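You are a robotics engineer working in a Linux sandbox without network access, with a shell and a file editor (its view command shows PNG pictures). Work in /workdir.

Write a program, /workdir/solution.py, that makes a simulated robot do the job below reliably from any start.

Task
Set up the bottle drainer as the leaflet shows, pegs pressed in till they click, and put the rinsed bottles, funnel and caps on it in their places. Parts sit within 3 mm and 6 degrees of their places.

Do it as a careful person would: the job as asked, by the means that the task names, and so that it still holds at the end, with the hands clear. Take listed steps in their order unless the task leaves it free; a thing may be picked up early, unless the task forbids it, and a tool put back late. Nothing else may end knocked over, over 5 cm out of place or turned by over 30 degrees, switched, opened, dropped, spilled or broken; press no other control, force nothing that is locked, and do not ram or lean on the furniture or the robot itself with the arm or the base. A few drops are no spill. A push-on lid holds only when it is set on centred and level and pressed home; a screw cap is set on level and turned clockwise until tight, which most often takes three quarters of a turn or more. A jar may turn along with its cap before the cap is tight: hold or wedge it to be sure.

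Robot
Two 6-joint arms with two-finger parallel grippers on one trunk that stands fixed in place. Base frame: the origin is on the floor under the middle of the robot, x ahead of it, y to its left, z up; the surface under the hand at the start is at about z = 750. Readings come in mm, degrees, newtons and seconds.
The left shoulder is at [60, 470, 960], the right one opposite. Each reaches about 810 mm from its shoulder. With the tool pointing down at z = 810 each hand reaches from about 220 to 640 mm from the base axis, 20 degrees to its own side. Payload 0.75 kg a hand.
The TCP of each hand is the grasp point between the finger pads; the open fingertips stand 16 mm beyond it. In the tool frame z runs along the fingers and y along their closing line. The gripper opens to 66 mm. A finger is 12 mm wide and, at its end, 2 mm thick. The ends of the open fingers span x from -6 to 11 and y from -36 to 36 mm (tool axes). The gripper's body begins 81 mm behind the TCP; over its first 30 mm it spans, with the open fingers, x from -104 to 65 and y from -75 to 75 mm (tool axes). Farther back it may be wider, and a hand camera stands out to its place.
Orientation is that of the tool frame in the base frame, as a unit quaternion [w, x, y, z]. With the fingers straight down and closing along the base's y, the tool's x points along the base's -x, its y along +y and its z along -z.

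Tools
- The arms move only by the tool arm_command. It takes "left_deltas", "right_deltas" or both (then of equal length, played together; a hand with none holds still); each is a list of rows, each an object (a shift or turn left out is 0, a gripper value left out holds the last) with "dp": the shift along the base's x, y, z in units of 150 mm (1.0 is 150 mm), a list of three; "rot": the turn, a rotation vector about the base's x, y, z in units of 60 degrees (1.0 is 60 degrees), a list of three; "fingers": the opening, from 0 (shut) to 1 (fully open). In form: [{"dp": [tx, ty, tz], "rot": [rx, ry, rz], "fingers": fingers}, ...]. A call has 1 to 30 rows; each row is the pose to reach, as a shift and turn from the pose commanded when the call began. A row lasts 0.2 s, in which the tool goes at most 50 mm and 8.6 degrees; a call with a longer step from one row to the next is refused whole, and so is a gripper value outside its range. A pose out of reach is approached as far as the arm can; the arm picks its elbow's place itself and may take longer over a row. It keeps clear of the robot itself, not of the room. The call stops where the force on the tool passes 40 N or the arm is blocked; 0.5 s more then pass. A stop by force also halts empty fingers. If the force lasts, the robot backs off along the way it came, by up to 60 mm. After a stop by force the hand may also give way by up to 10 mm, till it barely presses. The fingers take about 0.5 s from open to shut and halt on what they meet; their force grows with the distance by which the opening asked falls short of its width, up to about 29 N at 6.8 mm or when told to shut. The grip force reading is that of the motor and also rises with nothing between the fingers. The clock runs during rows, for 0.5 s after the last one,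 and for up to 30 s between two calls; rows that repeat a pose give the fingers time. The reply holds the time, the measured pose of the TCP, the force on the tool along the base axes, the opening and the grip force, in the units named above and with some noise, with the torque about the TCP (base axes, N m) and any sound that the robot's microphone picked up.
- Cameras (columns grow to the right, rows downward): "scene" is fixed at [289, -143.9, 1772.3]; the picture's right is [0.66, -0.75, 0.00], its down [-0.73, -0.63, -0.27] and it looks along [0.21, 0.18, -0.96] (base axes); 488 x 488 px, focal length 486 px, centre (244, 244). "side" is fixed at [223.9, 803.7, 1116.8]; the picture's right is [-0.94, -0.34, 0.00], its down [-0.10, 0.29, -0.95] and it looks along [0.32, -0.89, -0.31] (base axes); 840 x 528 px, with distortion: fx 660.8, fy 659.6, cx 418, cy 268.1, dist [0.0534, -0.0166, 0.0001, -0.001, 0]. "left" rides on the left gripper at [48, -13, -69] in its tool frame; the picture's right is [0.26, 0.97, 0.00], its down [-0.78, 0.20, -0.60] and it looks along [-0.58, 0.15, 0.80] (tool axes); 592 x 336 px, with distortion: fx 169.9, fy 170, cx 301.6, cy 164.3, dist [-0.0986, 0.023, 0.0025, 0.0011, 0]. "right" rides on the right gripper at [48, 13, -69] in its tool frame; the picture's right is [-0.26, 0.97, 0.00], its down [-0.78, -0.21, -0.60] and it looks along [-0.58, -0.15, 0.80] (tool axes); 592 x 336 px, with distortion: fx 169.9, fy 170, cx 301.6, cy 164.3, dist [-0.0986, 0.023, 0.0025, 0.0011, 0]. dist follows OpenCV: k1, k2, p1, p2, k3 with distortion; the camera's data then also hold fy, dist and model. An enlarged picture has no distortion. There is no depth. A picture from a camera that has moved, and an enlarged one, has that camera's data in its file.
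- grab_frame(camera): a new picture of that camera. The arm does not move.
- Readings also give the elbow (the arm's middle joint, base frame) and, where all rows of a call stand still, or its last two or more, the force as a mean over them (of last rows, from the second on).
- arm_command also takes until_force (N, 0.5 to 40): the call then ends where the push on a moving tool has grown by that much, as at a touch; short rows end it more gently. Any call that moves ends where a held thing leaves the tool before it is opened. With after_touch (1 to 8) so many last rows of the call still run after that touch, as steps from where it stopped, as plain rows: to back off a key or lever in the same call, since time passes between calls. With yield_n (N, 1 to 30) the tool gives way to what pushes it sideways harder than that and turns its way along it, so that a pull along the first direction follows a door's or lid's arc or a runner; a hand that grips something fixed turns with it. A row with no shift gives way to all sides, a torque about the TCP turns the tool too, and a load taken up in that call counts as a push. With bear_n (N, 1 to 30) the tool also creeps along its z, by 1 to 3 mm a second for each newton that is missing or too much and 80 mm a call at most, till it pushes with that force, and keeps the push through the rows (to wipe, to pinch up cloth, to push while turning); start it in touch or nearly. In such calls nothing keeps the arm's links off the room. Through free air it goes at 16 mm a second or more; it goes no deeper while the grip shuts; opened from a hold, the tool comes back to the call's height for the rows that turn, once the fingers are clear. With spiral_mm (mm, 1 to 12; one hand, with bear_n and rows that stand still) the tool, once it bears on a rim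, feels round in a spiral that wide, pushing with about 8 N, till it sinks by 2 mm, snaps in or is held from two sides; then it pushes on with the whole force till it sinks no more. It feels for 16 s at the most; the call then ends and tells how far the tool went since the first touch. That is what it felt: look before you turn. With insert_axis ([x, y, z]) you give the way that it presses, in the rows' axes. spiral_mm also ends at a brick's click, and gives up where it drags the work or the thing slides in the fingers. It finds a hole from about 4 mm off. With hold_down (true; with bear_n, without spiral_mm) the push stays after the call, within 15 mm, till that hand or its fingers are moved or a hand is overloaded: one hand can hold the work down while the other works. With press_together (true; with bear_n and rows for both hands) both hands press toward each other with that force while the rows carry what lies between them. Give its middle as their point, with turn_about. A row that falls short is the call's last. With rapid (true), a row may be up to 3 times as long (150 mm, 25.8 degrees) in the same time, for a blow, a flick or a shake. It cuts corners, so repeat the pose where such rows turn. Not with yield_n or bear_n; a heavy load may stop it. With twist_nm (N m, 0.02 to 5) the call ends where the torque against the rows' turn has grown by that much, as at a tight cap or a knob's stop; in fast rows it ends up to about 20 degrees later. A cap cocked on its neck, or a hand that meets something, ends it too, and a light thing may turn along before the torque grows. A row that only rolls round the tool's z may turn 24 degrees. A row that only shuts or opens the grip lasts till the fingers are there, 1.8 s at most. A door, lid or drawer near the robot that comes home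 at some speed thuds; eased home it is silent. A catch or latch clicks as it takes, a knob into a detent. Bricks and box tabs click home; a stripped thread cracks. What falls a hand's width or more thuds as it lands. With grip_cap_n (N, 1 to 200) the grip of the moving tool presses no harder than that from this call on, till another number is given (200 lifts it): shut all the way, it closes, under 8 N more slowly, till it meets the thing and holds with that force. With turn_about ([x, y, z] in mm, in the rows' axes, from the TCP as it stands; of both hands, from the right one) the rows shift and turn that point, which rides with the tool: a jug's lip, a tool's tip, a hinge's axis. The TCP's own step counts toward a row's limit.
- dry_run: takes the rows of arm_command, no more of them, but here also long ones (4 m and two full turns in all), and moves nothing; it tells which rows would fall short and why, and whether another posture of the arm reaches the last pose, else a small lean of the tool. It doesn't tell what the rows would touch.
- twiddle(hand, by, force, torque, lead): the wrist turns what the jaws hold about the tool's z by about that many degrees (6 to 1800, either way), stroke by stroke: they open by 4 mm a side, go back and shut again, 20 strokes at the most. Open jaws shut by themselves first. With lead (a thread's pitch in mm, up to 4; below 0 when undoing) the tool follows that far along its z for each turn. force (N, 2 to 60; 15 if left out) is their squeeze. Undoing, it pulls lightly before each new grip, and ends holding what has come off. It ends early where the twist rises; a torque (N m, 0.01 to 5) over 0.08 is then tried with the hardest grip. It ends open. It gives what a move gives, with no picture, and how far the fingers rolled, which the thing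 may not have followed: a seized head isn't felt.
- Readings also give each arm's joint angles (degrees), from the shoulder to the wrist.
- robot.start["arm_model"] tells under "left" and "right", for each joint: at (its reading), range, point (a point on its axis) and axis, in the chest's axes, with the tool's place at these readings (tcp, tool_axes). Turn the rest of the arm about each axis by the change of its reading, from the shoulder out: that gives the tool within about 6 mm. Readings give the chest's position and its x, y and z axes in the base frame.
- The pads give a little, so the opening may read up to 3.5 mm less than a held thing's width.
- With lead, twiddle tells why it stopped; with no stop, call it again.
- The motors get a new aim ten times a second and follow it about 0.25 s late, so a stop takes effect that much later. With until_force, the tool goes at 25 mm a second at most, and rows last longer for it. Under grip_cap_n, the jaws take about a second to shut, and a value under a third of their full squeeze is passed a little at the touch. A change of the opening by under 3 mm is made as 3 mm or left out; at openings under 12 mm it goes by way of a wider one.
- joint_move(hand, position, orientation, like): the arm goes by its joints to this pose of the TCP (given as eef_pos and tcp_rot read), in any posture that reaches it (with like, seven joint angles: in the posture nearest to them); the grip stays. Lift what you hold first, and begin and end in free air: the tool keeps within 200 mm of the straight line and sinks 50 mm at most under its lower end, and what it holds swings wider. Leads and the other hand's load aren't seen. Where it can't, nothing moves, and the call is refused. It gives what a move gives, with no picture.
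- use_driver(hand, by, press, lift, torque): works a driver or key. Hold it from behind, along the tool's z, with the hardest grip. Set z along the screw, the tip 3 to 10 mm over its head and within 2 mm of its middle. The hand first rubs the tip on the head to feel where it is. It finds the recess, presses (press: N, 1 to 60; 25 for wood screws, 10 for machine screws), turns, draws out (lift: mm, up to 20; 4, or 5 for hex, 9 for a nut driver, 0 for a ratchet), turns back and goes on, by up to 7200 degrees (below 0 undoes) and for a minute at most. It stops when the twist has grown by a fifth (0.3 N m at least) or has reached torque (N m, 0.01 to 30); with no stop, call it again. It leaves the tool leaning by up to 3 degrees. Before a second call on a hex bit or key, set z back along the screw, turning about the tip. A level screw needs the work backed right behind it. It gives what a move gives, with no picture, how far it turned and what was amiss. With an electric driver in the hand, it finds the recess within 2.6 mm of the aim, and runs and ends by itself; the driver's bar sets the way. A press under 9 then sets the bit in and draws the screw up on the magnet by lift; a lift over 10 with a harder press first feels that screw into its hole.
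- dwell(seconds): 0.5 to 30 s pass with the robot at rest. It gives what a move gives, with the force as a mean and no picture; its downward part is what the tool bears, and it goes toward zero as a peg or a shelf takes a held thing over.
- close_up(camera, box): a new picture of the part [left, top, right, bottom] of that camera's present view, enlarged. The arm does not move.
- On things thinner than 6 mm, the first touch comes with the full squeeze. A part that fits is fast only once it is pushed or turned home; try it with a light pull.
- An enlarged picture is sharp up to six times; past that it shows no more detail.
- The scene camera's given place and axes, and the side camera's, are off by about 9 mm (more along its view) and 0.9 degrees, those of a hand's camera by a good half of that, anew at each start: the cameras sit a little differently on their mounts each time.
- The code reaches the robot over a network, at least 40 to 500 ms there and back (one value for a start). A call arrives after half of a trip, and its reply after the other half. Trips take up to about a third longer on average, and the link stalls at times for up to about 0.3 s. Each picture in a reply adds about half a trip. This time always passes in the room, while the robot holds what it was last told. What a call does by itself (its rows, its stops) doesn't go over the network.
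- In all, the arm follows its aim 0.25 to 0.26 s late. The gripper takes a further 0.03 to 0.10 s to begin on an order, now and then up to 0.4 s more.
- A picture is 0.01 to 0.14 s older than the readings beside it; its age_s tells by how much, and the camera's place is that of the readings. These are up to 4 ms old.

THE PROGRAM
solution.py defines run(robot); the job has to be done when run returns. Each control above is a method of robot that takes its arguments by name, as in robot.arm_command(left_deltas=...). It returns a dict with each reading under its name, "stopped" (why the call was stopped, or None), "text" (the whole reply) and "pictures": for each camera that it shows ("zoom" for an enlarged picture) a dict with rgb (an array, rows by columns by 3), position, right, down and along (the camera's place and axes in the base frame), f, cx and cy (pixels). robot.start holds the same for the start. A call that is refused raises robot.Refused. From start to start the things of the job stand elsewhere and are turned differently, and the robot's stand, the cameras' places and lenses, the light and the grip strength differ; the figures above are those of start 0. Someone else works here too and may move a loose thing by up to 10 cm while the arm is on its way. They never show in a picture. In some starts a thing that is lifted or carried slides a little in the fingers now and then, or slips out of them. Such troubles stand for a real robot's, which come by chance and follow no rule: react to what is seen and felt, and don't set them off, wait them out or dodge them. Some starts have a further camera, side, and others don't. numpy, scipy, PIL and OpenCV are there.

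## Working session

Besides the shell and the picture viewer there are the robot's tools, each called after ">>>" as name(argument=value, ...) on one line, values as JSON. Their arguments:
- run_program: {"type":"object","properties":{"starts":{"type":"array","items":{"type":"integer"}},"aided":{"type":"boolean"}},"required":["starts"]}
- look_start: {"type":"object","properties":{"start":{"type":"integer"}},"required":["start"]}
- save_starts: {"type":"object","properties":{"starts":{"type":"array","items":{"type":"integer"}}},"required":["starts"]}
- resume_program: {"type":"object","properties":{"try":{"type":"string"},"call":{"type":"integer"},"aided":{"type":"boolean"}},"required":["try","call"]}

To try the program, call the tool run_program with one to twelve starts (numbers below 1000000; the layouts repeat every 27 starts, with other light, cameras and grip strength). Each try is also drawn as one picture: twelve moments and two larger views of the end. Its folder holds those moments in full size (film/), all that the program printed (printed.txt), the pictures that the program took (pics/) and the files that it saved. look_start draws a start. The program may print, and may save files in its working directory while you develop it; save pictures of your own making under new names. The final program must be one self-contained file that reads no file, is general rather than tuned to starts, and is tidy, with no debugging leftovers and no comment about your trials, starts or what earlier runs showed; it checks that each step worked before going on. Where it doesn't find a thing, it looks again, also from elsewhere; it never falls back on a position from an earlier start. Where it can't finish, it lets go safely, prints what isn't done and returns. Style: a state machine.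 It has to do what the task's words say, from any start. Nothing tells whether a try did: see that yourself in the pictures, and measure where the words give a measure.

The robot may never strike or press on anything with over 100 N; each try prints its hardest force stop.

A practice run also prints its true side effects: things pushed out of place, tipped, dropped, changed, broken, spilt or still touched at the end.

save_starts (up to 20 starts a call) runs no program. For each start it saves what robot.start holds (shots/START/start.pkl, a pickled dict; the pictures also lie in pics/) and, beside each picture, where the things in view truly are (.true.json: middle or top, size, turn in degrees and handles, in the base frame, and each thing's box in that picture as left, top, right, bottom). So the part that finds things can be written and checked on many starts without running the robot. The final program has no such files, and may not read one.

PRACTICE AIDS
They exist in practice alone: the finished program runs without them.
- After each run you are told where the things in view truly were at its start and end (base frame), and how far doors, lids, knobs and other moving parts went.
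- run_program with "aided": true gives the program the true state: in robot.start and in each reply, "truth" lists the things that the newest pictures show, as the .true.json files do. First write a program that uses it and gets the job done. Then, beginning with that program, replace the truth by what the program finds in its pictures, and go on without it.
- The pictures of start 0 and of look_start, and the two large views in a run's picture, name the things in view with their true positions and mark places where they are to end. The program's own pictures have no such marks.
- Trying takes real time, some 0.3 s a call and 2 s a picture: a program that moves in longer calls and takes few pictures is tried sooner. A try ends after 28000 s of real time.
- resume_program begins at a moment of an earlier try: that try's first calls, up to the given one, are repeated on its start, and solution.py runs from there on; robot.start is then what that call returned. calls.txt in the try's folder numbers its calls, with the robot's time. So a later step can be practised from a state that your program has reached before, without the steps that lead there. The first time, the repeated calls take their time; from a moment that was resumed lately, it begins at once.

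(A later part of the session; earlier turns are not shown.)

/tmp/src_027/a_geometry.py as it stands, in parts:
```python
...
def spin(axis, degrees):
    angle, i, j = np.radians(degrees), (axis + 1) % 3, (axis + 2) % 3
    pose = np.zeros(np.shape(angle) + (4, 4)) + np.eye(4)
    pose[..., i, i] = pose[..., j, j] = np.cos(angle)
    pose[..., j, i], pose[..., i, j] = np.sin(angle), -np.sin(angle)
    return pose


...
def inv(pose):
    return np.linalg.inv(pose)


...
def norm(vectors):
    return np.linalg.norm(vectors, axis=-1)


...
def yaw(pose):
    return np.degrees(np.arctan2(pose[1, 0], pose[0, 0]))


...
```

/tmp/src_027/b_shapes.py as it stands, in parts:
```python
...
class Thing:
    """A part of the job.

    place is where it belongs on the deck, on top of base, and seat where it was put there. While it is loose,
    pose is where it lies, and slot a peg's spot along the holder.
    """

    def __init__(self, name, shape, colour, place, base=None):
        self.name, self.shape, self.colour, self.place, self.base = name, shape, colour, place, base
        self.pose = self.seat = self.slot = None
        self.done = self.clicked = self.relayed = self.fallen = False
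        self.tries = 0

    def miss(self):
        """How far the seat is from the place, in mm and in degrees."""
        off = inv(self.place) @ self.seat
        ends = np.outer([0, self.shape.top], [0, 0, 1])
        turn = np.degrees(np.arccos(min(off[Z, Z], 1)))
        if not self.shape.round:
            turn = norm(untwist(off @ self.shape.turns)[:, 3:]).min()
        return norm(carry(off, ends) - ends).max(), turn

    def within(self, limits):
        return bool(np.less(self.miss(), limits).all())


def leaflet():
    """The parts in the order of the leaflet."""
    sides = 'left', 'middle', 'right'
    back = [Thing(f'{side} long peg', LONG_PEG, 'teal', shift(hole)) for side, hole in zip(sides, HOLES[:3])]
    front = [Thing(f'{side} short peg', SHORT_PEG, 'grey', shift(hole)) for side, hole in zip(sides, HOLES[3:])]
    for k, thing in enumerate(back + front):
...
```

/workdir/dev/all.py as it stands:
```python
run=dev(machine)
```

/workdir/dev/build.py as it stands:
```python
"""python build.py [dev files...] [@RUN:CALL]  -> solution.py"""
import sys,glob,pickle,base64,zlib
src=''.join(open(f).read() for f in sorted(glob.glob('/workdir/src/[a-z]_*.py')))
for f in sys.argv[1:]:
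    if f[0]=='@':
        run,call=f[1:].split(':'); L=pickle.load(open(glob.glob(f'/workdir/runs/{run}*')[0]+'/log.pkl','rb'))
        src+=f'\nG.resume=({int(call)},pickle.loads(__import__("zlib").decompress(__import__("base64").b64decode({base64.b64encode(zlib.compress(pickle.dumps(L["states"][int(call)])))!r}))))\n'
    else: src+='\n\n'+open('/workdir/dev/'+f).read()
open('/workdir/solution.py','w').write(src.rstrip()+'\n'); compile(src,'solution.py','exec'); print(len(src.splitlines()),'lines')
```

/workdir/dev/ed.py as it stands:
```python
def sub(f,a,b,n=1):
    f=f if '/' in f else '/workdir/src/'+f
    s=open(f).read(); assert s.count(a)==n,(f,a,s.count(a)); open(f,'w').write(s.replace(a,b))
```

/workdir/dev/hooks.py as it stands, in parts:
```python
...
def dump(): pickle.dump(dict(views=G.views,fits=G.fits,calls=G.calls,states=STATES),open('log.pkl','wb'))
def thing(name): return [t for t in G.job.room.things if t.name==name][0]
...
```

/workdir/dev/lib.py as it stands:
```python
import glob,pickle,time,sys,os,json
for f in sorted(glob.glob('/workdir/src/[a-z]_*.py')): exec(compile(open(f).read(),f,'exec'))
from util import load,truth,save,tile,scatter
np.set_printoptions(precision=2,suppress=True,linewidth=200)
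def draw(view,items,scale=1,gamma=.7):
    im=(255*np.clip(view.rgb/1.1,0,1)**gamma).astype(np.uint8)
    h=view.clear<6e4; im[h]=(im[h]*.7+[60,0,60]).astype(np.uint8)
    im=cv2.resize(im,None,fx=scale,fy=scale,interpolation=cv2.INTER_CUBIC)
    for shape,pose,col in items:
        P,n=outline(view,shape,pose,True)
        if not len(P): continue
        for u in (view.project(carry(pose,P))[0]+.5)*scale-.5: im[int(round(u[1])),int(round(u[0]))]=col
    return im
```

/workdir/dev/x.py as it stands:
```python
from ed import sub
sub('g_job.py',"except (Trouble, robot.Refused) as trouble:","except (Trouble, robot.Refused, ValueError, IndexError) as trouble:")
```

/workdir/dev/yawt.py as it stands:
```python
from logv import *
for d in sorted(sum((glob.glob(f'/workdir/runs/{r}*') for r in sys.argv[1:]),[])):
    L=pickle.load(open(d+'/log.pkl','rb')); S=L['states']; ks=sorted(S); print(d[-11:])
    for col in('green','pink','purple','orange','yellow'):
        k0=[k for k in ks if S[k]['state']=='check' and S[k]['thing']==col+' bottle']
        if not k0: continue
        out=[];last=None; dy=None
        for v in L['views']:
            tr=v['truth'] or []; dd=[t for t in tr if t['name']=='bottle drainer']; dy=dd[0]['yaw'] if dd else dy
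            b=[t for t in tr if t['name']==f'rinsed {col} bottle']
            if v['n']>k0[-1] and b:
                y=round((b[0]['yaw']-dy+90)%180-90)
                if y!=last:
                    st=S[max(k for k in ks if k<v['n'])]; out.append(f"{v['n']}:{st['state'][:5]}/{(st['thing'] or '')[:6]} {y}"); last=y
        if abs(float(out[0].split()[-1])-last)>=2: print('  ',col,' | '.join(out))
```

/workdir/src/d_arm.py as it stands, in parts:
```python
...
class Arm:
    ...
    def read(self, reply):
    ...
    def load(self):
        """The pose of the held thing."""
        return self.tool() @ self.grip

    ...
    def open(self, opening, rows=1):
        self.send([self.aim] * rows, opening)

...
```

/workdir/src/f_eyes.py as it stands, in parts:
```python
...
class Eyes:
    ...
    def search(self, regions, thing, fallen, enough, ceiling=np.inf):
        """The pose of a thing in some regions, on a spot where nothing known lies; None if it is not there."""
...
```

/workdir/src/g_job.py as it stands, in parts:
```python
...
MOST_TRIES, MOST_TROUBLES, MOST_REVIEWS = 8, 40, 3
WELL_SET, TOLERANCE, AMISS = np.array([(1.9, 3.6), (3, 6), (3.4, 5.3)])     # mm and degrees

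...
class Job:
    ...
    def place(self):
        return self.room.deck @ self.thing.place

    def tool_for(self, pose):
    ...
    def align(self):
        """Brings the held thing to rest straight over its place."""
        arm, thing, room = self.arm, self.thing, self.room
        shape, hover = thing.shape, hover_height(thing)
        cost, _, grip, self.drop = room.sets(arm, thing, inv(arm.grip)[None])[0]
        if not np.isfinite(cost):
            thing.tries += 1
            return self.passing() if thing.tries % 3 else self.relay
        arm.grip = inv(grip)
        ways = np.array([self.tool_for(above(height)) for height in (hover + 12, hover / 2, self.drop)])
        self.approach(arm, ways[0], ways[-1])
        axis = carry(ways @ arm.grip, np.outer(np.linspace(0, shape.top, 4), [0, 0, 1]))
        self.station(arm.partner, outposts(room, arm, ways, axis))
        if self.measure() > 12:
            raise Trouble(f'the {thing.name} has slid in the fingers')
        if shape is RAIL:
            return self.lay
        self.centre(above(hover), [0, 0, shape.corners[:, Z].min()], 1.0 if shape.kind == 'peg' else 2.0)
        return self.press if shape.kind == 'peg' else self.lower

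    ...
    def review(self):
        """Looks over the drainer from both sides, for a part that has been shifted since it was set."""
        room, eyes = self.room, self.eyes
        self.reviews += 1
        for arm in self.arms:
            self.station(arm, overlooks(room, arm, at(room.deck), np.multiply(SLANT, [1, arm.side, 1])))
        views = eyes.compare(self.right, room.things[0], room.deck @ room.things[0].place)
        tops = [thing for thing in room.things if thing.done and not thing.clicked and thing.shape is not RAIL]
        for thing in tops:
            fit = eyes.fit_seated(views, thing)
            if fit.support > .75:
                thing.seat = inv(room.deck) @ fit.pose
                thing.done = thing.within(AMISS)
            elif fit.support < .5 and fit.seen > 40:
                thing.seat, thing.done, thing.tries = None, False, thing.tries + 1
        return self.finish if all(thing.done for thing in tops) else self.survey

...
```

```bash
cd /workdir/dev; export OMP_NUM_THREADS=1 OPENBLAS_NUM_THREADS=1; ls -d ../runs/0[2-3]*_* | sed 's/.*runs\///' | cut -d_ -f1 | uniq -c | tr '\n' ' '; cat > yawd.py <<'E'
from logv import *
import sys
R=[]
for d in sorted(sum((glob.glob(f'/workdir/runs/{r}*') for r in sys.argv[1:]),[])):
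    try: L=pickle.load(open(d+'/log.pkl','rb'))
    except Exception as e: continue
    S=L['states']; ks=sorted(S); seen=set()
    for k,f in enumerate(L['fits']):
        st=S[max(x for x in ks if x<f['n'])]
        if 'BOTTLE' in f['shape'] and st['state'] in('check','review') and (f['n'],f['colour']) not in seen:
            seen.add((f['n'],f['colour']))
            tr=[t for x in f['views'] for t in L['views'][x[0]]['truth'] or [] if t['name']==f"rinsed {f['colour']} bottle"]
            dd=[t for x in f['views'] for t in L['views'][x[0]]['truth'] or [] if t['name']=="bottle drainer"]
            if not tr or not dd: continue
            w=lambda a:(a+90)%180-90
            dy=yaw(st['deck'])
            true=w(tr[0]['yaw']-dd[0]['yaw'])
            R.append((d[-12:],st['state'],f['colour'],st['arm'],w(yaw(f['guess'])-dy),w(yaw(f['pose'])-dy),true,w(dy-90-dd[0]['yaw']),f['support']))
pickle.dump(R,open('/tmp/yawd.pkl','wb'))
print(len(R),R[:3])
E
time python yawd.py 02[89] 03[0-6]
```

```text
      1 020      12 021       1 022       1 023      12 024       1 025      12 026      12 027      12 028      12 031       6 032       6 033      12 034      12 035      12 036      12 037 Traceback (most recent call last):
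  File "/workdir/dev/yawd.py", line 9, in <module>
    st=S[max(x for x in ks if x<f['n'])]
         ~~~^^^^^^^^^^^^^^^^^^^^^^^^^^^
ValueError: max() iterable argument is empty

real	0m2.776s
user	0m1.587s
sys	0m1.134s
```

```bash
cd /workdir; grep -n "def sets" -A45 src/e_plan.py; grep -n "def grips" -A40 src/e_plan.py | head -80; ls runs/037_start211/pics | wc -l; ls runs/037_start211/pics | tail -30 | tr '\n' ' '
```

```text
229:    def sets(self, arm, thing, poses):
230-        """For each grip, the best way to set a thing in its place."""
231-        poses, solids, moves = thing.shape.turns @ poses[:, None], self.solids(thing), []
232-        for drop in SPOUT_DROPS if thing.shape is FUNNEL else (0.0,):
233-            place = shift(0, 0, drop) @ self.deck @ thing.place
234-            ways = [shift(0, 0, height) @ place @ poses for height in np.linspace(0, hover_height(thing) - drop, 4)]
235-            ways += [place @ poses @ shift(0, 0, -back) for back in (STANDOFF / 2, STANDOFF)]
236-            ways += [place @ rail_way(arm.side)[-2] @ poses] if thing.shape is RAIL else []
237-            cost = rate(arm, np.stack(ways, 2), loose(thing.shape), solids) + drop / 12
238-            moves.append([Move(row.min(), arm, turned_grips[row.argmin()], drop)
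239-                          for turned_grips, row in zip(poses, cost)])
240-        return [cheapest(choices) for choices in zip(*moves)]
241-
242-    def final_grips(self, arm, thing):
243-        """The grips with which an arm can set a thing, the best first."""
244-        poses, to_carry, to_set = grips(thing.shape)
245-        fit = np.isfinite(to_set)
246-        moves = [Move(move.cost + cost, arm, pose) for move, pose, cost
247-                 in zip(self.sets(arm, thing, poses[fit]), poses[fit], (to_carry + to_set)[fit])]
248-        return sorted((move for move in moves if np.isfinite(move.cost)), key=lambda move: move.cost)
249-
250-    def fetching(self, arms, thing):
251-        """The best way to take a thing, and whether it has to be gripped anew then."""
252-        poses, to_carry, _ = grips(thing.shape)
253-        finals = [move for arm in arms for move in self.final_grips(arm, thing)]
254-        direct, passed = [Move(np.inf, None, None)], [Move(np.inf, None, None)]
255-        for arm in arms:
256-            moves = [move for move in finals if move.arm is arm]
257-            takes = self.takes(arm, thing, np.array([move.grip for move in moves])) if moves else []
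258-            direct += [take._replace(cost=take.cost + move.cost) for take, move in zip(takes, moves)]
259-        if finals and cheapest(finals).cost + REGRIP_COST < cheapest(direct).cost:
260-            takes = [take._replace(cost=take.cost + cost)
261-                     for arm in arms for take, cost in zip(self.takes(arm, thing, poses), to_carry)]
262-            for take in sorted(takes, key=lambda take: take.cost)[:36]:
263-                if take.cost + cheapest(finals).cost + REGRIP_COST < cheapest(direct + passed).cost:
264-                    passed.append(take._replace(cost=take.cost + min(regrip_costs(thing, take, finals))))
265-        best = cheapest(direct + passed)
266-        if not np.isfinite(best.cost):
267-            raise Trouble(f'no hand can bring the {thing.name} to its place')
268-        return best, best.cost < cheapest(direct).cost
269-
270-    def resting_places(self, thing):
271-        """Poses in which a thing would lie free in a tray or on the table, which reaches as far as the trays do.
272-
273-        The funnel, which cannot roll, may stand nearer to the table's edge.
274-        """
50:def grips(shape):
51-    """Poses of the tool in a thing's frame, with the cost of carrying and of setting the thing so."""
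52-    top, rolls = shape.top, [0, 180]
53-    if shape.kind == 'peg':
54-        ideal, setting = 45, np.r_[grid([38, 50], [35, 45, 52, 60, 68], [0], [4]), grid([44], [60, 68], [0], [12.5])]
55-        carrying = np.r_[grid([top - 14], [0, 25, 45, 65], rolls, [4]),
56-                         grid([20, top / 2 + 10, top - 24], [55, 70, 90, 110, 125], rolls, [12.5])]
57-    elif shape.kind == 'rail':
58-        ideal, setting, carrying = 25, grid([24], [0, 15, 25, 35, 45], rolls, [9]), np.zeros((0, 4))
59-    elif shape.kind == 'cap':
60-        ideal, setting = 25, np.r_[grid([12], [0, 15, 25, 35, 42, 48], rolls, [8]), grid([15.4], [0, 10], rolls, [14])]
61-        carrying = np.r_[grid([9], [60, 90], rolls, [6]), grid([5], [140, 160, 180], rolls, [12])]
62-    elif shape.kind == 'funnel':
63-        ideal, setting = 30, grid([48, 59], [10, 20, 30, 40, 50, 60, 75], rolls, [7])
64-        carrying = np.r_[grid([56], [0, 90], rolls, [7]), grid([48, 58], [50, 70, 90, 110], rolls, [12])]
65-    else:
66-        ideal, setting = 60, grid(top - np.array([14, 26, 45]), [35, 45, 55, 65, 75, 90], rolls, [5])
67-        carrying = np.r_[grid([36, 48], [70, 90, 110, 125], rolls, [5]), grid([top - 14], [110, 140, 180], rolls, [5]),
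68-                         grid([36, top - 20], [90], rolls, [13.5])]
69-    height, tilt, roll, depth = np.r_[setting, carrying].T
70-    poses = shift(np.outer(height, [0, 0, 1])) @ aimed(FACET if shape.kind == 'bottle' else 0, tilt, roll)
71-    poses = poses @ shift(np.outer(depth, [0, 0, -1]) - [1.5, 0, 0])
72-    body = hand_balls(1, shape.width + 6)
73-    gaps = clearances(shape.solids, carry_balls(poses, body[body[:, Z] < -50])).min(-1)
74-    to_carry = crowding(gaps, 2, 8) + (depth > 10) * 1.5 + (depth > 13) * 3
75-    to_set = np.where(np.arange(len(poses)) < len(setting), ((tilt - ideal) / 40) ** 2 + roll / 360, np.inf)
76-    fit = gaps > 2
77-    return poses[fit], to_carry[fit], to_set[fit]
78-
79-
80-def attitudes(shape, fallen=False):
81-    """The ways in which a thing rests on a plane: the steadiest one, or all in which it may lie after a fall."""
82-    tilts = {'peg': [92], 'funnel': [0, 108], 'cap': [0, 90], 'rail': [0], 'bottle': [-90, 180]}[shape.kind]
83-    rests = [spin(Y, tilt) for tilt in tilts] + [spin(X, 90)] * (shape.kind == 'bottle')
84-    poses = []
85-    for rest in rests if fallen else rests[:1]:
86-        rest = shift(0, 0, -(carry_balls(rest, shape.balls) @ UNDERSIDE)[:, Z].min()) @ rest
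87-        upright = shape.round and abs(rest[Z, Z]) > .99
88-        poses.append(spin(Z, np.arange(1 if upright else 30) * 12.0) @ rest)
89-    return np.concatenate(poses)
90-
610
746_zoom.json 746_zoom.png 747_zoom.json 747_zoom.png 748_right.json 748_right.png 750_zoom.json 750_zoom.png 751_zoom.json 751_zoom.png 752_right.json 752_right.png 754_zoom.json 754_zoom.png 755_zoom.json 755_zoom.png 756_right.json 756_right.png 759_zoom.json 759_zoom.png 760_zoom.json 760_zoom.png 761_right.json 761_right.png 764_zoom.json 764_zoom.png 765_zoom.json 765_zoom.png 766_right.json 766_right.png 
```

```bash
cd /workdir/dev; export OMP_NUM_THREADS=1 OPENBLAS_NUM_THREADS=1; sed -i "s/st=S\[max(x for x in ks if x<f\['n'\])\]/st=S[max([x for x in ks if x<f['n']]+[ks[0]])]/" yawd.py; time python yawd.py 02[68] 03[1-6]; python - <<'E'
import pickle,numpy as np
np.set_printoptions(precision=2,suppress=True,linewidth=200)
R=pickle.load(open('/tmp/yawd.pkl','rb'))
for st in('check','review'):
  for col in('green','pink','purple','orange','yellow'):
    for arm in ('left','right') if st=='check' else (None,):
      Q=np.array([r[4:] for r in R if r[1]==st and r[2]==col and (arm is None or r[3]==arm) and r[-1]>.65])
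      if len(Q)>1: print(st,col,arm,len(Q),'guess,fit,true,deckerr mean',Q[:,:4].mean(0),'sd',Q[:,:4].std(0),'fit-true',(Q[:,1]-Q[:,2]).mean().round(2),(Q[:,1]-Q[:,2]).std().round(2),'max',np.abs(Q[:,2]).max())
for r in R:
    if abs(r[6])>=3.6: print(r[:4],np.array(r[4:]))
E
```

```text
Traceback (most recent call last):
  File "/workdir/dev/yawd.py", line 9, in <module>
    st=S[max([x for x in ks if x<f['n']]+[ks[0]])]
                                          ~~^^^
IndexError: list index out of range

real	0m7.971s
user	0m5.251s
sys	0m2.102s
Traceback (most recent call last):
  File "<stdin>", line 3, in <module>
FileNotFoundError: [Errno 2] No such file or directory: '/tmp/yawd.pkl'
```

```bash
cd /workdir/dev; export OMP_NUM_THREADS=1 OPENBLAS_NUM_THREADS=1; sed -i "s/    S=L\['states'\]; ks=sorted(S); seen=set()/    S=L['states']; ks=sorted(S); seen=set()\n    if not ks: continue/" yawd.py; time python yawd.py 02[68] 03[1-6]; cat > yawe.py <<'E'
import pickle,numpy as np
np.set_printoptions(precision=2,suppress=True,linewidth=200)
R=pickle.load(open('/tmp/yawd.pkl','rb'))
for st in('check','review'):
  for col in('green','pink','purple','orange','yellow'):
    for arm in ('left','right') if st=='check' else (None,):
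      Q=np.array([r[4:] for r in R if r[1]==st and r[2]==col and (arm is None or r[3]==arm) and r[-1]>.65])
      if len(Q)>1: print(st,col,arm,len(Q),'guess,fit,true,deckerr mean',Q[:,:4].mean(0),'sd',Q[:,:4].std(0),'fit-true',(Q[:,1]-Q[:,2]).mean().round(2),(Q[:,1]-Q[:,2]).std().round(2),'max',np.abs(Q[:,2]).max())
for r in R:
    if abs(r[6])>=3.6: print(r[:4],np.array(r[4:]))
E
python yawe.py
```

```text
633 [('026_start100', 'check', 'green', 'right', np.float64(-0.580808843378648), np.float64(-2.2518608451382818), -3.0, np.float64(0.14726959272529427), np.float64(0.9760375975719514)), ('026_start100', 'check', 'pink', 'left', np.float64(-0.007523164025954543), np.float64(0.49512692578834105), -1.0, np.float64(0.1418039673735194), np.float64(0.9191930323157046)), ('026_start100', 'check', 'purple', 'right', np.float64(0.14752246244462697), np.float64(-2.6163950184060383), -6.0, np.float64(0.1361356297397407), np.float64(0.9585748647612415))]
check green left 5 guess,fit,true,deckerr mean [-0.03 -0.57 -0.4   0.01] sd [0.3  0.54 0.8  0.41] fit-true -0.17 0.61 max 1.0
check green right 71 guess,fit,true,deckerr mean [-0.05 -1.62 -1.7   0.15] sd [0.44 2.08 2.18 0.43] fit-true 0.08 1.06 max 7.0
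check pink left 45 guess,fit,true,deckerr mean [-0.04 -0.27 -0.4   0.14] sd [0.25 0.78 0.85 0.41] fit-true 0.13 0.83 max 3.0
check pink right 16 guess,fit,true,deckerr mean [-0.25 -0.84 -0.56  0.05] sd [0.34 1.29 1.62 0.5 ] fit-true -0.27 0.67 max 4.0
check purple left 15 guess,fit,true,deckerr mean [-0.05 -0.08 -0.87  0.05] sd [0.19 1.09 0.62 0.36] fit-true 0.79 1.21 max 2.0
check purple right 47 guess,fit,true,deckerr mean [-0.02 -1.07 -0.87  0.11] sd [0.19 1.37 1.92 0.43] fit-true -0.2 1.47 max 7.0
check orange left 42 guess,fit,true,deckerr mean [-0.06 -0.17 -0.43  0.16] sd [0.21 1.24 0.85 0.4 ] fit-true 0.26 1.03 max 2.0
check orange right 21 guess,fit,true,deckerr mean [ 0.   -0.68 -0.76  0.07] sd [0.32 0.96 1.19 0.48] fit-true 0.08 0.69 max 4.0
check yellow right 76 guess,fit,true,deckerr mean [ 0.03 -0.9  -0.87  0.16] sd [0.37 1.45 1.46 0.47] fit-true -0.03 0.87 max 5.0
review green None 58 guess,fit,true,deckerr mean [-1.05 -1.47 -1.62  0.11] sd [1.34 2.44 3.2  0.45] fit-true 0.15 1.09 max 22.0
review pink None 61 guess,fit,true,deckerr mean [-0.41 -0.08 -0.51  0.1 ] sd [0.84 1.07 1.02 0.44] fit-true 0.43 0.66 max 4.0
review purple None 60 guess,fit,true,deckerr mean [-0.91 -0.55 -0.93  0.09] sd [1.24 1.82 1.68 0.44] fit-true 0.38 1.09 max 7.0
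review orange None 60 guess,fit,true,deckerr mean [-0.35  0.26 -0.52  0.11] sd [1.21 1.23 1.16 0.44] fit-true 0.77 0.84 max 4.0
review yellow None 56 guess,fit,true,deckerr mean [-0.82 -1.18 -0.54  0.08] sd [1.3  1.76 2.58 0.44] fit-true -0.64 1.63 max 16.0
('026_start100', 'check', 'purple', 'right') [ 0.15 -2.62 -6.    0.14  0.96]
('026_start100', 'review', 'green', 'right') [-2.26 -2.87 -4.    0.14  0.93]
('026_start100', 'review', 'purple', 'right') [-2.63 -6.04 -6.    0.14  0.96]
('026_start100', 'check', 'purple', 'right') [-0.09 -3.55 -7.    0.12  0.96]
('026_start100', 'review', 'green', 'right') [-2.85 -2.84 -4.    0.12  0.93]
('026_start100', 'review', 'purple', 'right') [-3.55 -6.77 -7.    0.12  0.95]
('026_start100', 'check', 'purple', 'right') [-0.3  -2.28 -5.    0.11  0.96]
('026_start100', 'review', 'purple', 'right') [-2.29 -4.99 -5.    0.12  0.94]
('026_start103', 'check', 'yellow', 'right') [-0.35 -4.36 -5.   -0.37  0.9 ]
('/026_start71', 'check', 'green', 'right') [-0.28 -3.96 -5.    0.38  0.94]
('/026_start71', 'check', 'green', 'right') [-0.67 -2.93 -4.    0.38  0.92]
('/026_start71', 'review', 'green', 'right') [-2.95 -2.38 -4.    0.37  0.98]
('028_start121', 'check', 'orange', 'right') [-0.01 -2.17 -4.    0.55  0.93]
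('028_start121', 'review', 'orange', 'right') [-2.17 -2.28 -4.    0.56  0.96]
('028_start123', 'check', 'green', 'right') [-0.54 -5.03 -5.    0.08  0.93]
('028_start123', 'check', 'green', 'right') [-0.18 -4.58 -4.    0.08  0.94]
('028_start123', 'check', 'green', 'right') [-1.79 -6.31 -7.    0.07  0.97]
('028_start123', 'check', 'green', 'right') [ 0.11 -3.57 -4.    0.07  0.95]
('028_start123', 'review', 'green', 'right') [-3.57 -4.41 -4.    0.07  0.96]
('028_start125', 'check', 'green', 'right') [-0.64 -3.36 -4.   -0.08  0.93]
('028_start125', 'review', 'green', 'right') [-3.37 -3.62 -4.   -0.07  0.95]
('028_start126', 'review', 'green', 'right') [  0.13 -15.54 -22.    -0.04   0.88]
('028_start126', 'review', 'yellow', 'right') [-0.82  5.17 16.   -0.04  0.86]
('028_start126', 'check', 'purple', 'right') [ 0.33  4.78  4.   -0.04  0.92]
('028_start127', 'check', 'green', 'right') [ 0.08 -4.58 -5.    0.21  0.87]
('028_start127', 'check', 'yellow', 'right') [-0.59 -4.13 -4.    0.21  0.99]
('028_start128', 'check', 'pink', 'right') [-0.17 -1.94 -4.   -0.67  0.92]
('028_start128', 'check', 'yellow', 'right') [ 0.25 -3.08 -4.   -0.66  0.95]
('028_start128', 'review', 'pink', 'right') [-1.93 -3.4  -4.   -0.66  0.97]
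('028_start128', 'review', 'yellow', 'right') [-3.08 -4.68 -4.   -0.66  0.96]
('028_start130', 'check', 'green', 'right') [-0.06 -0.72 -4.   -0.74  0.95]
('028_start130', 'review', 'green', 'right') [-0.73 -3.78 -4.   -0.75  0.93]
('035_start146', 'check', 'green', 'right') [ 0.13 -5.07 -5.    0.07  0.95]
('035_start149', 'check', 'green', 'right') [-0.43 -2.89 -4.   -0.23  0.88]
('035_start149', 'review', 'green', 'right') [-2.89 -4.17 -4.   -0.23  0.89]
('035_start151', 'check', 'green', 'right') [ 0.46 -1.68 -5.    0.36  0.87]
('035_start151', 'review', 'green', 'right') [-1.69 -5.03 -5.    0.37  0.95]
('036_start150', 'check', 'green', 'right') [ 0.25 -5.45 -5.    0.08  0.99]
('036_start152', 'check', 'green', 'right') [-0.52 -4.18 -5.    0.08  0.9 ]
('036_start152', 'check', 'green', 'right') [-0.31 -4.27 -5.    0.08  0.93]
('036_start152', 'check', 'green', 'right') [-0.22 -2.53 -4.    0.08  0.93]
('036_start152', 'review', 'green', 'right') [-2.53 -2.31 -4.    0.07  0.97]
('036_start157', 'check', 'green', 'right') [ 0.09 -0.44 -4.   -1.02  0.96]
('036_start157', 'check', 'yellow', 'right') [-0.24 -2.87 -4.   -1.04  0.94]
('036_start157', 'review', 'green', 'right') [-0.43 -2.78 -4.   -1.05  0.95]
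('036_start157', 'review', 'yellow', 'right') [-2.86 -4.39 -4.   -1.05  0.95]
('036_start162', 'check', 'green', 'right') [-0.59 -2.46 -4.   -0.33  0.95]
('036_start162', 'review', 'green', 'right') [-2.48 -4.56 -4.   -0.29  0.94]
('036_start181', 'check', 'green', 'right') [-0.51 -4.31 -4.    0.8   0.91]
('036_start181', 'check', 'purple', 'right') [ 0.15 -1.89 -4.    0.8   0.95]
('036_start181', 'review', 'purple', 'right') [-1.89 -3.17 -4.    0.8   0.95]
real	0m8.980s
user	0m7.118s
sys	0m1.301s
```

```bash
cd /workdir/dev; export OMP_NUM_THREADS=1 OPENBLAS_NUM_THREADS=1; cat > yawf.py <<'E'
import glob,re,sys,numpy as np
np.set_printoptions(precision=1,suppress=True,linewidth=200)
R={}
for d in sorted(sum((glob.glob(f'/workdir/runs/{r}*') for r in sys.argv[1:]),[])):
    try: T=open(d+'/trace.txt').read().split('\n')
    except: continue
    st=None
    for l in T:
        m=re.search(r'== (\w+)',l)
        if m: st=m.group(1)
        m=re.search(r'seated (.*) sup ([\d.]+)/\d+ \[(.*)\]',l)
        if m and float(m.group(2))>.75:
            v=np.array(m.group(3).split(),float); n=m.group(1); k='cap' if n.startswith('cap ') and 'rail' not in n else n.split()[-1]
            a=np.linalg.norm(v[3:]) if k in('bottle',) else np.linalg.norm(v[3:5])
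            R.setdefault((st,k),[]).append(a)
for k,v in R.items():
    v=np.array(v); print(k,len(v),[(t,int((v>t).sum())) for t in (3,3.3,3.6,4,4.3,4.6,5,5.3)])
E
python yawf.py 028 03[1-6]
```

```text
('check', 'peg') 391 [(3, 1), (3.3, 1), (3.6, 1), (4, 0), (4.3, 0), (4.6, 0), (5, 0), (5.3, 0)]
('check', 'rail') 47 [(3, 0), (3.3, 0), (3.6, 0), (4, 0), (4.3, 0), (4.6, 0), (5, 0), (5.3, 0)]
('check', 'funnel') 46 [(3, 0), (3.3, 0), (3.6, 0), (4, 0), (4.3, 0), (4.6, 0), (5, 0), (5.3, 0)]
('check', 'bottle') 284 [(3, 27), (3.3, 20), (3.6, 15), (4, 12), (4.3, 10), (4.6, 7), (5, 4), (5.3, 2)]
('check', 'cap') 271 [(3, 0), (3.3, 0), (3.6, 0), (4, 0), (4.3, 0), (4.6, 0), (5, 0), (5.3, 0)]
('review', 'funnel') 49 [(3, 1), (3.3, 1), (3.6, 1), (4, 1), (4.3, 0), (4.6, 0), (5, 0), (5.3, 0)]
('review', 'bottle') 253 [(3, 26), (3.3, 20), (3.6, 17), (4, 12), (4.3, 12), (4.6, 9), (5, 6), (5.3, 5)]
('review', 'cap') 244 [(3, 0), (3.3, 0), (3.6, 0), (4, 0), (4.3, 0), (4.6, 0), (5, 0), (5.3, 0)]
```

```bash
cd /workdir/dev; export OMP_NUM_THREADS=1 OPENBLAS_NUM_THREADS=1; cp -r ../src /tmp/src_037; python - <<'E'
from ed import sub
sub('b_shapes.py','''    place is where it belongs on the deck, on top of base, and seat where it was put there. While it is loose,
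    pose is where it lies, and slot a peg's spot along the holder.
''','''    place is where it belongs on the deck, on top of base, seat where it was put there, and lead the turn by which
    it is aimed off. While it is loose, pose is where it lies, and slot a peg's spot along the holder.
''')
sub('b_shapes.py','''        self.tries = 0

    def miss''','''        self.tries, self.lead = 0, 0.0

    def miss''')
sub('b_shapes.py','''        return bool(np.less(self.miss(), limits).all())
''','''        return bool(np.less(self.miss(), limits).all())

    def aim_off(self):
        """A bottle that turns as it is let go tends to do so again; the next try allows for that."""
        turn = (yaw(inv(self.place) @ self.seat) + 90) % 180 - 90
        if self.shape.kind == 'bottle' and abs(turn) < 9:
            self.lead = np.clip(self.lead - .7 * turn, -6, 6)
''')
sub('g_job.py','[(1.9, 3.6), (3, 6), (3.4, 5.3)]','[(1.9, 3.3), (3, 6), (3.4, 4.6)]')
sub('g_job.py','''        return self.room.deck @ self.thing.place
''','''        return self.room.deck @ self.thing.place @ spin(Z, self.thing.lead)
''')
sub('g_job.py','''        thing.tries += 1
        if thing.clicked:
            return self.straighten''','''        thing.tries += 1
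        thing.aim_off()
        if thing.clicked:
            return self.straighten''')
sub('g_job.py','''                thing.done = thing.within(AMISS)
''','''                thing.done = thing.within(AMISS)
                if not thing.done:
                    thing.aim_off()
''')
E
grep -n "def yaw" -A4 ../src/a_geometry.py; grep -n "def level" -A5 ../src/a_geometry.py; grep -n "def spin" -A8 ../src/a_geometry.py; grep -n FACET ../src/*.py; python build.py && time python sim.py 15 2>&1 | tail -5
```

```text
84:def yaw(pose):
85-    return np.degrees(np.arctan2(pose[1, 0], pose[0, 0]))
86-
87-
88-def level(pose, height):
88:def level(pose, height):
89-    return shift(pose[0, 3], pose[1, 3], height) @ spin(Z, yaw(pose))
90-
91-
92-def aimed(heading, tilt, roll=0.0):
93-    """A tool attitude: fingers tilted from straight down toward a heading."""
30:def spin(axis, degrees):
31-    angle, i, j = np.radians(degrees), (axis + 1) % 3, (axis + 2) % 3
32-    pose = np.zeros(np.shape(angle) + (4, 4)) + np.eye(4)
33-    pose[..., i, i] = pose[..., j, j] = np.cos(angle)
34-    pose[..., j, i], pose[..., i, j] = np.sin(angle), -np.sin(angle)
35-    return pose
36-
37-
38-def twist(vector):
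../src/e_plan.py:70:    poses = shift(np.outer(height, [0, 0, 1])) @ aimed(FACET if shape.kind == 'bottle' else 0, tilt, roll)
../src/e_plan.py:123:FACET = 5.5                                    # off its wide axis, a bottle has flats that lie well on the pads
2109 lines
SIM set cap 4 [-0.39  0.03  2.76] yaw 91.9 tilt 1.6
SIM grasp cap 5 [-0.3  -0.36 13.67]
SIM set cap 5 [-0.44 -0.39  3.31] yaw -46.1 tilt 2.9
The drainer is set up and loaded.
SIM end: time 1041 calls 654 cpu 93; unplaced []
real	1m34.045s
user	1m33.650s
sys	0m0.715s
```

```bash
cd /workdir/dev; cp ../solution.py /tmp/solution_lead.py; python build.py hooks.py all.py
```

```text
2243 lines
```

>>> run_program(starts=[123,152,211,100], aided=true)

```text
start 123: the program ran to its end; ended at 1069 s after 735 calls; force stops 0; side effects: none; picture: runs/038_start123/film.png
truly, at the start (base frame, mm): bottle drainer middle [591.0, -105.0, 762.0], turned -92.0 degrees; cap rail middle [520.0, -402.0, 768.0], turned -88.0 degrees; rinsed pink bottle middle [618.0, 242.0, 771.0], turned -90.0 degrees; rinsed cap middle [453.0, -350.0, 763.0], turned 2.0 degrees; rinsed green bottle middle [618.0, 167.0, 771.0], turned -90.0 degrees; rinsed cap middle [414.0, -236.0, 759.0], turned -118.0 degrees; rinsed orange bottle middle [463.0, 167.0, 769.0], turned -90.0 degrees; rinsed cap middle [436.0, -401.0, 763.0], turned -121.0 degrees; rinsed purple bottle middle [463.0, 92.0, 769.0], turned -90.0 degrees; rinsed cap middle [456.0, -452.0, 763.0], turned -88.0 degrees; rinsed yellow bottle middle [463.0, 242.0, 769.0], turned -90.0 degrees; rinsed cap middle [457.0, -500.0, 763.0], turned -88.0 degrees; small funnel middle [625.0, 93.0, 787.0], turned -90.0 degrees; long peg middle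 [579.0, -301.0, 830.0], turned -88.0 degrees; long peg middle [580.0, -341.0, 830.0], turned -88.0 degrees; long peg middle [582.0, -381.0, 830.0], turned -88.0 degrees
truly, at the end (base frame, mm): bottle drainer middle [552.0, -107.0, 762.0], turned -92.0 degrees; cap rail middle [482.0, -104.0, 776.0], turned -92.0 degrees; rinsed pink bottle middle [613.0, -28.0, 844.0], turned -93.0 degrees; rinsed cap middle [484.0, -61.0, 787.0], turned 135.0 degrees; rinsed green bottle middle [606.0, -192.0, 845.0], turned -92.0 degrees; rinsed cap middle [486.0, -17.0, 787.0], turned -74.0 degrees; rinsed orange bottle middle [547.0, -24.0, 826.0], turned -93.0 degrees; rinsed cap middle [483.0, -103.0, 787.0], turned 117.0 degrees; rinsed purple bottle middle [543.0, -107.0, 827.0], turned -91.0 degrees; rinsed cap middle [480.0, -148.0, 787.0], turned 60.0 degrees; rinsed yellow bottle middle [540.0, -190.0, 827.0], turned -93.0 degrees; rinsed cap middle [478.0, -192.0, 787.0], turned -165.0 degrees; small funnel middle [608.0, -110.0, 803.0], turned 151.0 degrees; long peg middle [613.0, -28.0, 830.0], turned 13.0 degrees; long peg middle [609.0, -110.0, 830.0], turned -33.0 degrees; long peg middle [606.0, -192.0, 830.0], turned 43.0 degrees
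SUMMARY done 18/18; 235 redo middle short peg [2.74 1.62] | 360 redo green bottle [0.57 5.81] | 383 redo green bottle [1.01 4.84]

start 152: the program ran to its end; ended at 1164 s after 771 calls; force stops 0; side effects: none; picture: runs/038_start152/film.png
truly, at the start (base frame, mm): bottle drainer middle [501.0, -48.0, 762.0], turned -91.0 degrees; cap rail middle [398.0, -340.0, 768.0], turned -90.0 degrees; rinsed pink bottle middle [522.0, 315.0, 771.0], turned -92.0 degrees; rinsed cap middle [313.0, -256.0, 763.0], turned -5.0 degrees; rinsed green bottle middle [520.0, 240.0, 771.0], turned -92.0 degrees; rinsed cap middle [510.0, -280.0, 759.0], turned 114.0 degrees; rinsed orange bottle middle [365.0, 245.0, 769.0], turned -92.0 degrees; rinsed cap middle [511.0, -417.0, 759.0], turned -129.0 degrees; rinsed purple bottle middle [362.0, 170.0, 769.0], turned -92.0 degrees; rinsed cap middle [329.0, -322.0, 763.0], turned -65.0 degrees; rinsed yellow bottle middle [367.0, 320.0, 769.0], turned -92.0 degrees; rinsed cap middle [332.0, -436.0, 763.0], turned -90.0 degrees; small funnel middle [525.0, 166.0, 787.0], turned -92.0 degrees; long peg middle [460.0, -240.0, 830.0], turned -90.0 degrees; long peg middle [460.0, -280.0, 830.0], turned -90.0 degrees; long peg middle [460.0, -320.0, 830.0], turned -90.0 degrees
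truly, at the end (base frame, mm): bottle drainer middle [501.0, -48.0, 762.0], turned -91.0 degrees; cap rail middle [432.0, -46.0, 776.0], turned -91.0 degrees; rinsed pink bottle middle [561.0, 34.0, 844.0], turned 88.0 degrees; rinsed cap middle [433.0, 42.0, 787.0], turned -112.0 degrees; rinsed green bottle middle [557.0, -132.0, 845.0], turned -97.0 degrees; rinsed cap middle [433.0, -3.0, 787.0], turned 127.0 degrees; rinsed orange bottle middle [495.0, 34.0, 827.0], turned 87.0 degrees; rinsed cap middle [430.0, -91.0, 787.0], turned -115.0 degrees; rinsed purple bottle middle [492.0, -48.0, 826.0], turned -90.0 degrees; rinsed cap middle [432.0, -48.0, 787.0], turned -171.0 degrees; rinsed yellow bottle middle [491.0, -130.0, 826.0], turned -91.0 degrees; rinsed cap middle [429.0, -134.0, 787.0], turned -166.0 degrees; small funnel middle [559.0, -47.0, 803.0], turned -1.0 degrees; long peg middle [561.0, 33.0, 830.0], turned -31.0 degrees; long peg middle [559.0, -49.0, 830.0], turned -32.0 degrees; long peg middle [558.0, -130.0, 830.0], turned -38.0 degrees
SUMMARY done 18/18; 98 redo middle long peg [3.6  1.56] | 327 redo green bottle [1.3  6.29] | 475 redo orange bottle [1.91 1.27] | 545 redo yellow bottle [2.75 1.93] | 675 redo cap 4 [2.13 1.11]

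start 211: the program ran to its end; ended at 1037 s after 754 calls; force stops 0; side effects: none; picture: runs/038_start211/film.png
truly, at the start (base frame, mm): bottle drainer middle [557.0, -48.0, 762.0], turned -88.0 degrees; cap rail middle [477.0, -338.0, 768.0], turned -85.0 degrees; rinsed pink bottle middle [604.0, 309.0, 771.0], turned -91.0 degrees; rinsed cap middle [403.0, -247.0, 763.0], turned -85.0 degrees; rinsed green bottle middle [603.0, 234.0, 771.0], turned -91.0 degrees; rinsed cap middle [407.0, -295.0, 763.0], turned -85.0 degrees; rinsed orange bottle middle [448.0, 236.0, 769.0], turned -91.0 degrees; rinsed cap middle [411.0, -343.0, 763.0], turned -85.0 degrees; rinsed purple bottle middle [447.0, 161.0, 769.0], turned -91.0 degrees; rinsed cap middle [415.0, -391.0, 763.0], turned -85.0 degrees; rinsed yellow bottle middle [449.0, 311.0, 769.0], turned -91.0 degrees; rinsed cap middle [419.0, -439.0, 763.0], turned -85.0 degrees; small funnel middle [609.0, 160.0, 787.0], turned -91.0 degrees; long peg middle [531.0, -233.0, 830.0], turned -85.0 degrees; long peg middle [534.0, -273.0, 830.0], turned -85.0 degrees; long peg middle [537.0, -312.0, 830.0], turned -85.0 degrees
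truly, at the end (base frame, mm): bottle drainer middle [520.0, -56.0, 762.0], turned -89.0 degrees; cap rail middle [450.0, -57.0, 776.0], turned -89.0 degrees; rinsed pink bottle middle [576.0, 27.0, 845.0], turned 90.0 degrees; rinsed cap middle [448.0, 30.0, 787.0], turned -149.0 degrees; rinsed green bottle middle [579.0, -137.0, 844.0], turned -95.0 degrees; rinsed cap middle [450.0, -14.0, 787.0], turned -160.0 degrees; rinsed orange bottle middle [511.0, 26.0, 827.0], turned 91.0 degrees; rinsed cap middle [450.0, -56.0, 787.0], turned -173.0 degrees; rinsed purple bottle middle [511.0, -56.0, 826.0], turned -91.0 degrees; rinsed cap middle [452.0, -100.0, 787.0], turned 171.0 degrees; rinsed yellow bottle middle [513.0, -138.0, 826.0], turned -86.0 degrees; rinsed cap middle [452.0, -144.0, 787.0], turned 154.0 degrees; small funnel middle [578.0, -55.0, 803.0], turned 104.0 degrees; long peg middle [577.0, 27.0, 830.0], turned 16.0 degrees; long peg middle [578.0, -55.0, 830.0], turned 31.0 degrees; long peg middle [579.0, -137.0, 830.0], turned 31.0 degrees
SUMMARY done 18/18; 88 redo left long peg [4.45 1.94] | 161 align cap rail: the right arm did not get there: stopped in row 1 (right hand): the held thing left the tool; the commanded pose is now the measured one | 228 redo left short peg [2.64 1.59] | 525 redo yellow bottle [2.36 1.43] | 546 redo yellow bottle [2.09 0.59] | 639 redo cap 2 [3.86 0.26] | 712 fetch cap 5: the cap 5 is not where it was

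start 100: the program ran to its end; ended at 1132 s after 819 calls; force stops 0; side effects: none; picture: runs/038_start100/film.png
truly, at the start (base frame, mm): bottle drainer middle [599.0, -36.0, 762.0], turned -89.0 degrees; cap rail middle [473.0, -344.0, 768.0], turned -93.0 degrees; rinsed pink bottle middle [612.0, 323.0, 771.0], turned -87.0 degrees; rinsed cap middle [412.0, -245.0, 763.0], turned -93.0 degrees; rinsed green bottle middle [616.0, 248.0, 771.0], turned -87.0 degrees; rinsed cap middle [426.0, -297.0, 763.0], turned -101.0 degrees; rinsed orange bottle middle [461.0, 240.0, 769.0], turned -87.0 degrees; rinsed cap middle [408.0, -341.0, 763.0], turned -93.0 degrees; rinsed purple bottle middle [465.0, 165.0, 769.0], turned -87.0 degrees; rinsed cap middle [405.0, -389.0, 763.0], turned -93.0 degrees; rinsed yellow bottle middle [457.0, 315.0, 769.0], turned -87.0 degrees; rinsed cap middle [403.0, -437.0, 763.0], turned -93.0 degrees; small funnel middle [627.0, 175.0, 787.0], turned -87.0 degrees; long peg middle [540.0, -247.0, 830.0], turned -93.0 degrees; long peg middle [538.0, -287.0, 830.0], turned -93.0 degrees; long peg middle [536.0, -327.0, 830.0], turned -93.0 degrees
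truly, at the end (base frame, mm): bottle drainer middle [564.0, -40.0, 762.0], turned -89.0 degrees; cap rail middle [493.0, -42.0, 776.0], turned -89.0 degrees; rinsed pink bottle middle [621.0, 42.0, 845.0], turned 89.0 degrees; rinsed cap middle [492.0, 45.0, 787.0], turned -152.0 degrees; rinsed green bottle middle [622.0, -122.0, 845.0], turned -92.0 degrees; rinsed cap middle [492.0, 1.0, 787.0], turned -14.0 degrees; rinsed orange bottle middle [554.0, 41.0, 828.0], turned 89.0 degrees; rinsed cap middle [492.0, -42.0, 787.0], turned -166.0 degrees; rinsed purple bottle middle [555.0, -41.0, 826.0], turned -86.0 degrees; rinsed cap middle [494.0, -86.0, 787.0], turned -168.0 degrees; rinsed yellow bottle middle [557.0, -123.0, 826.0], turned -91.0 degrees; rinsed cap middle [495.0, -129.0, 787.0], turned -121.0 degrees; small funnel middle [620.0, -39.0, 803.0], turned 49.0 degrees; long peg middle [620.0, 43.0, 830.0], turned -163.0 degrees; long peg middle [621.0, -39.0, 830.0], turned 17.0 degrees; long peg middle [622.0, -121.0, 830.0], turned 15.0 degrees
SUMMARY done 18/18; 92 press left long peg: the left long peg did not snap in | 174 redo right long peg [4.3  1.87] | 244 redo left short peg [2.5  1.47] | 261 redo left short peg [2.75 1.6 ] | 279 redo left short peg [6.27 3.67] | 282 straighten left short peg: the fingers did not close on the left short peg | 505 fetch orange bottle: the orange bottle is not where it was | 554 redo orange bottle [2.01 0.99] | 718 redo cap 4 [4.67 0.56]
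```

```bash
cd /workdir/dev; export OMP_NUM_THREADS=1 OPENBLAS_NUM_THREADS=1; python yawd.py 038 >/dev/null; python - <<'E'
import pickle,numpy as np
np.set_printoptions(precision=2,suppress=True,linewidth=200)
for r in pickle.load(open('/tmp/yawd.pkl','rb')):
    if r[2]=='green' or abs(r[6])>2.5: print(r[:4],np.array(r[4:]))
E
python yawt.py 038; grep -n "green" ../runs/038_start211/trace.txt | cut -c1-170 | tail -30
```

```text
('038_start100', 'check', 'green', 'right') [-0.3  -2.6  -3.    0.45  0.95]
('038_start100', 'check', 'purple', 'right') [-0.   -2.29 -5.    0.44  0.92]
('038_start100', 'review', 'green', 'right') [-2.61 -2.16 -3.    0.45  0.92]
('038_start100', 'review', 'purple', 'right') [-2.29 -5.21 -5.    0.45  0.94]
('038_start100', 'check', 'purple', 'right') [-0.    1.01  3.    0.44  0.94]
('038_start100', 'review', 'green', 'right') [-2.15 -2.46 -3.    0.43  0.94]
('038_start100', 'review', 'purple', 'right') [1.02 1.45 3.   0.43 0.95]
('038_start123', 'check', 'green', 'right') [-0.09 -5.45 -6.    0.05  0.93]
('038_start123', 'check', 'green', 'right') [-0.06  4.81  4.    0.02  0.95]
('038_start123', 'check', 'green', 'right') [-0.48 -0.57  0.    0.03  0.94]
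('038_start123', 'review', 'green', 'right') [-0.58 -0.44  0.    0.03  0.95]
('038_start152', 'check', 'green', 'right') [-0.17 -6.2  -6.    0.12  0.91]
('038_start152', 'check', 'green', 'right') [-0.2   1.76  6.    0.12  0.89]
('038_start152', 'review', 'green', 'right') [1.75 6.98 6.   0.11 0.93]
('038_start152', 'check', 'green', 'right') [ 0.19 -2.58 -6.    0.12  0.86]
('038_start152', 'review', 'green', 'right') [-2.97 -4.37 -6.    0.11  0.94]
('038_start211', 'check', 'green', 'right') [-0.18 -3.16 -6.   -0.8   0.91]
('038_start211', 'check', 'yellow', 'right') [ 0.06  1.67  3.   -0.81  0.94]
('038_start211', 'review', 'green', 'right') [-3.15 -4.33 -6.   -0.8   0.97]
('038_start211', 'review', 'yellow', 'right') [ 1.65  2.48  3.   -0.8   0.96]
38_start100
38_start123
38_start152
38_start211
218:[61 118]     fit#204 BIG_BOTTLE green ['scene'] sup 0.58/187 [-0.9 -0.6  0.   0.   0.  -1.6]
219:[61 118]     fit#205 BIG_BOTTLE green ['scene'] sup 1.00/187 [ -1.7   6.9   0.    0.    0.1 -13.5]
220:[61 118]     fit#206 BIG_BOTTLE green ['scene'] sup 0.41/188 [-0.2  3.2  0.  -0.   0.  -1.5]
221:[61 118]     fit#207 BIG_BOTTLE green ['scene'] sup 1.00/187 [ 0.4 -1.1  0.   0.1  0.1 10.4]
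222:[61 118]     fit#208 BIG_BOTTLE green ['scene'] sup 0.57/189 [ 0.4 -1.   0.   0.   0.  10.2]
259:[61 118]   found cap rail[ 472 -343  768] funnel[610 154 787] green bottle[605 228 771] pink bottle[607 303 771] purple bottle[447 157 770] orange bottle[449 232 770]
423:[175 269]     fit#325 BIG_BOTTLE green ['scene'] sup 1.00/187 [ 0.3 -1.1  0.   0.1  0.1 -1.5]
424:[175 269]     fit#326 BIG_BOTTLE green ['scene'] sup 0.56/188 [-2.9 -0.6  0.   0.   0.  -1.6]
425:[175 269]     fit#327 BIG_BOTTLE green ['scene'] sup 1.00/186 [ -1.7   6.9   0.    0.    0.1 -13.5]
426:[175 269]     fit#328 BIG_BOTTLE green ['scene'] sup 0.41/189 [-0.2  3.2  0.  -0.   0.  -1.1]
427:[175 269]     fit#329 BIG_BOTTLE green ['scene'] sup 1.00/187 [ 0.3 -1.1  0.   0.1  0.1 10.4]
428:[175 269]     fit#330 BIG_BOTTLE green ['scene'] sup 0.51/189 [ 0.4 -1.1  0.   0.   0.  10.3]
465:[175 269]   found cap rail[ 472 -343  768] funnel[610 154 787] green bottle[605 228 771] pink bottle[607 303 771] purple bottle[447 157 770] orange bottle[449 232 770
676:[329 489] == fetch green bottle  cpu 39
679:[331 495]     fit#456 BIG_BOTTLE green ['left'] sup 0.99/139 [-0.1 -0.5  0.1  0.1 -0.2  0.1]
683:[335 502] == hand_over green bottle left h46 tilt70 head-174 roll180 cpu 40
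686:[341 518]     fit#457 BIG_BOTTLE green ['left', 'right'] sup 0.96/228 [-0.4  0.1  0.5  0.1  0.2 -1.6]
690:[346 529] == align green bottle right h106 tilt45 head5 roll0 cpu 40
695:[351 537]     fit#461 BIG_BOTTLE green ['scene', 'left', 'right'] sup 0.97/262 [ 1.4 -0.2  0.1 -0.6  0.9  1.3]
702:[355 539]     fit#465 BIG_BOTTLE green ['scene', 'left', 'right'] sup 0.97/268 [ 0.1  0.2 -0.   0.2 -0.1  0. ]
704:[355 539] == lower green bottle right h106 tilt46 head4 roll0 cpu 41
709:[359 541]     fit#469 BIG_BOTTLE green ['scene', 'left', 'right'] sup 0.96/267 [-0.1  0.1  0.3  0.  -0.1  1. ]
713:[361 546] == set_down green bottle right h106 tilt46 head3 roll0 cpu 41
719:[367 550]     fit#473 BIG_BOTTLE green ['scene', 'left', 'right'] sup 0.91/215 [-0.  -0.1 -0.  -0.3 -0.3 -0.2]
721:[367 550] == let_go green bottle right h106 tilt46 head4 roll0 cpu 41
722:[369 553] == check green bottle  cpu 41
726:[372 553]     fit#477 BIG_BOTTLE green ['scene', 'left', 'right'] sup 0.91/298 [ 0.1 -0.3 -0.2 -0.1 -0.6 -3. ]
727:[372 553]     seated green bottle sup 0.91/298 [ 0.3 -0.2 -0.2 -0.1 -0.6 -3.1]
1292:[752 1030]     fit#761 BIG_BOTTLE green ['scene', 'left', 'right'] sup 0.97/422 [ 0.2  0.3 -0.4  0.1  0.4 -1.2]
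1293:[752 1030]     seated green bottle sup 0.97/422 [ 0.1  0.3 -0.5 -0.  -0.2 -4.3]
```

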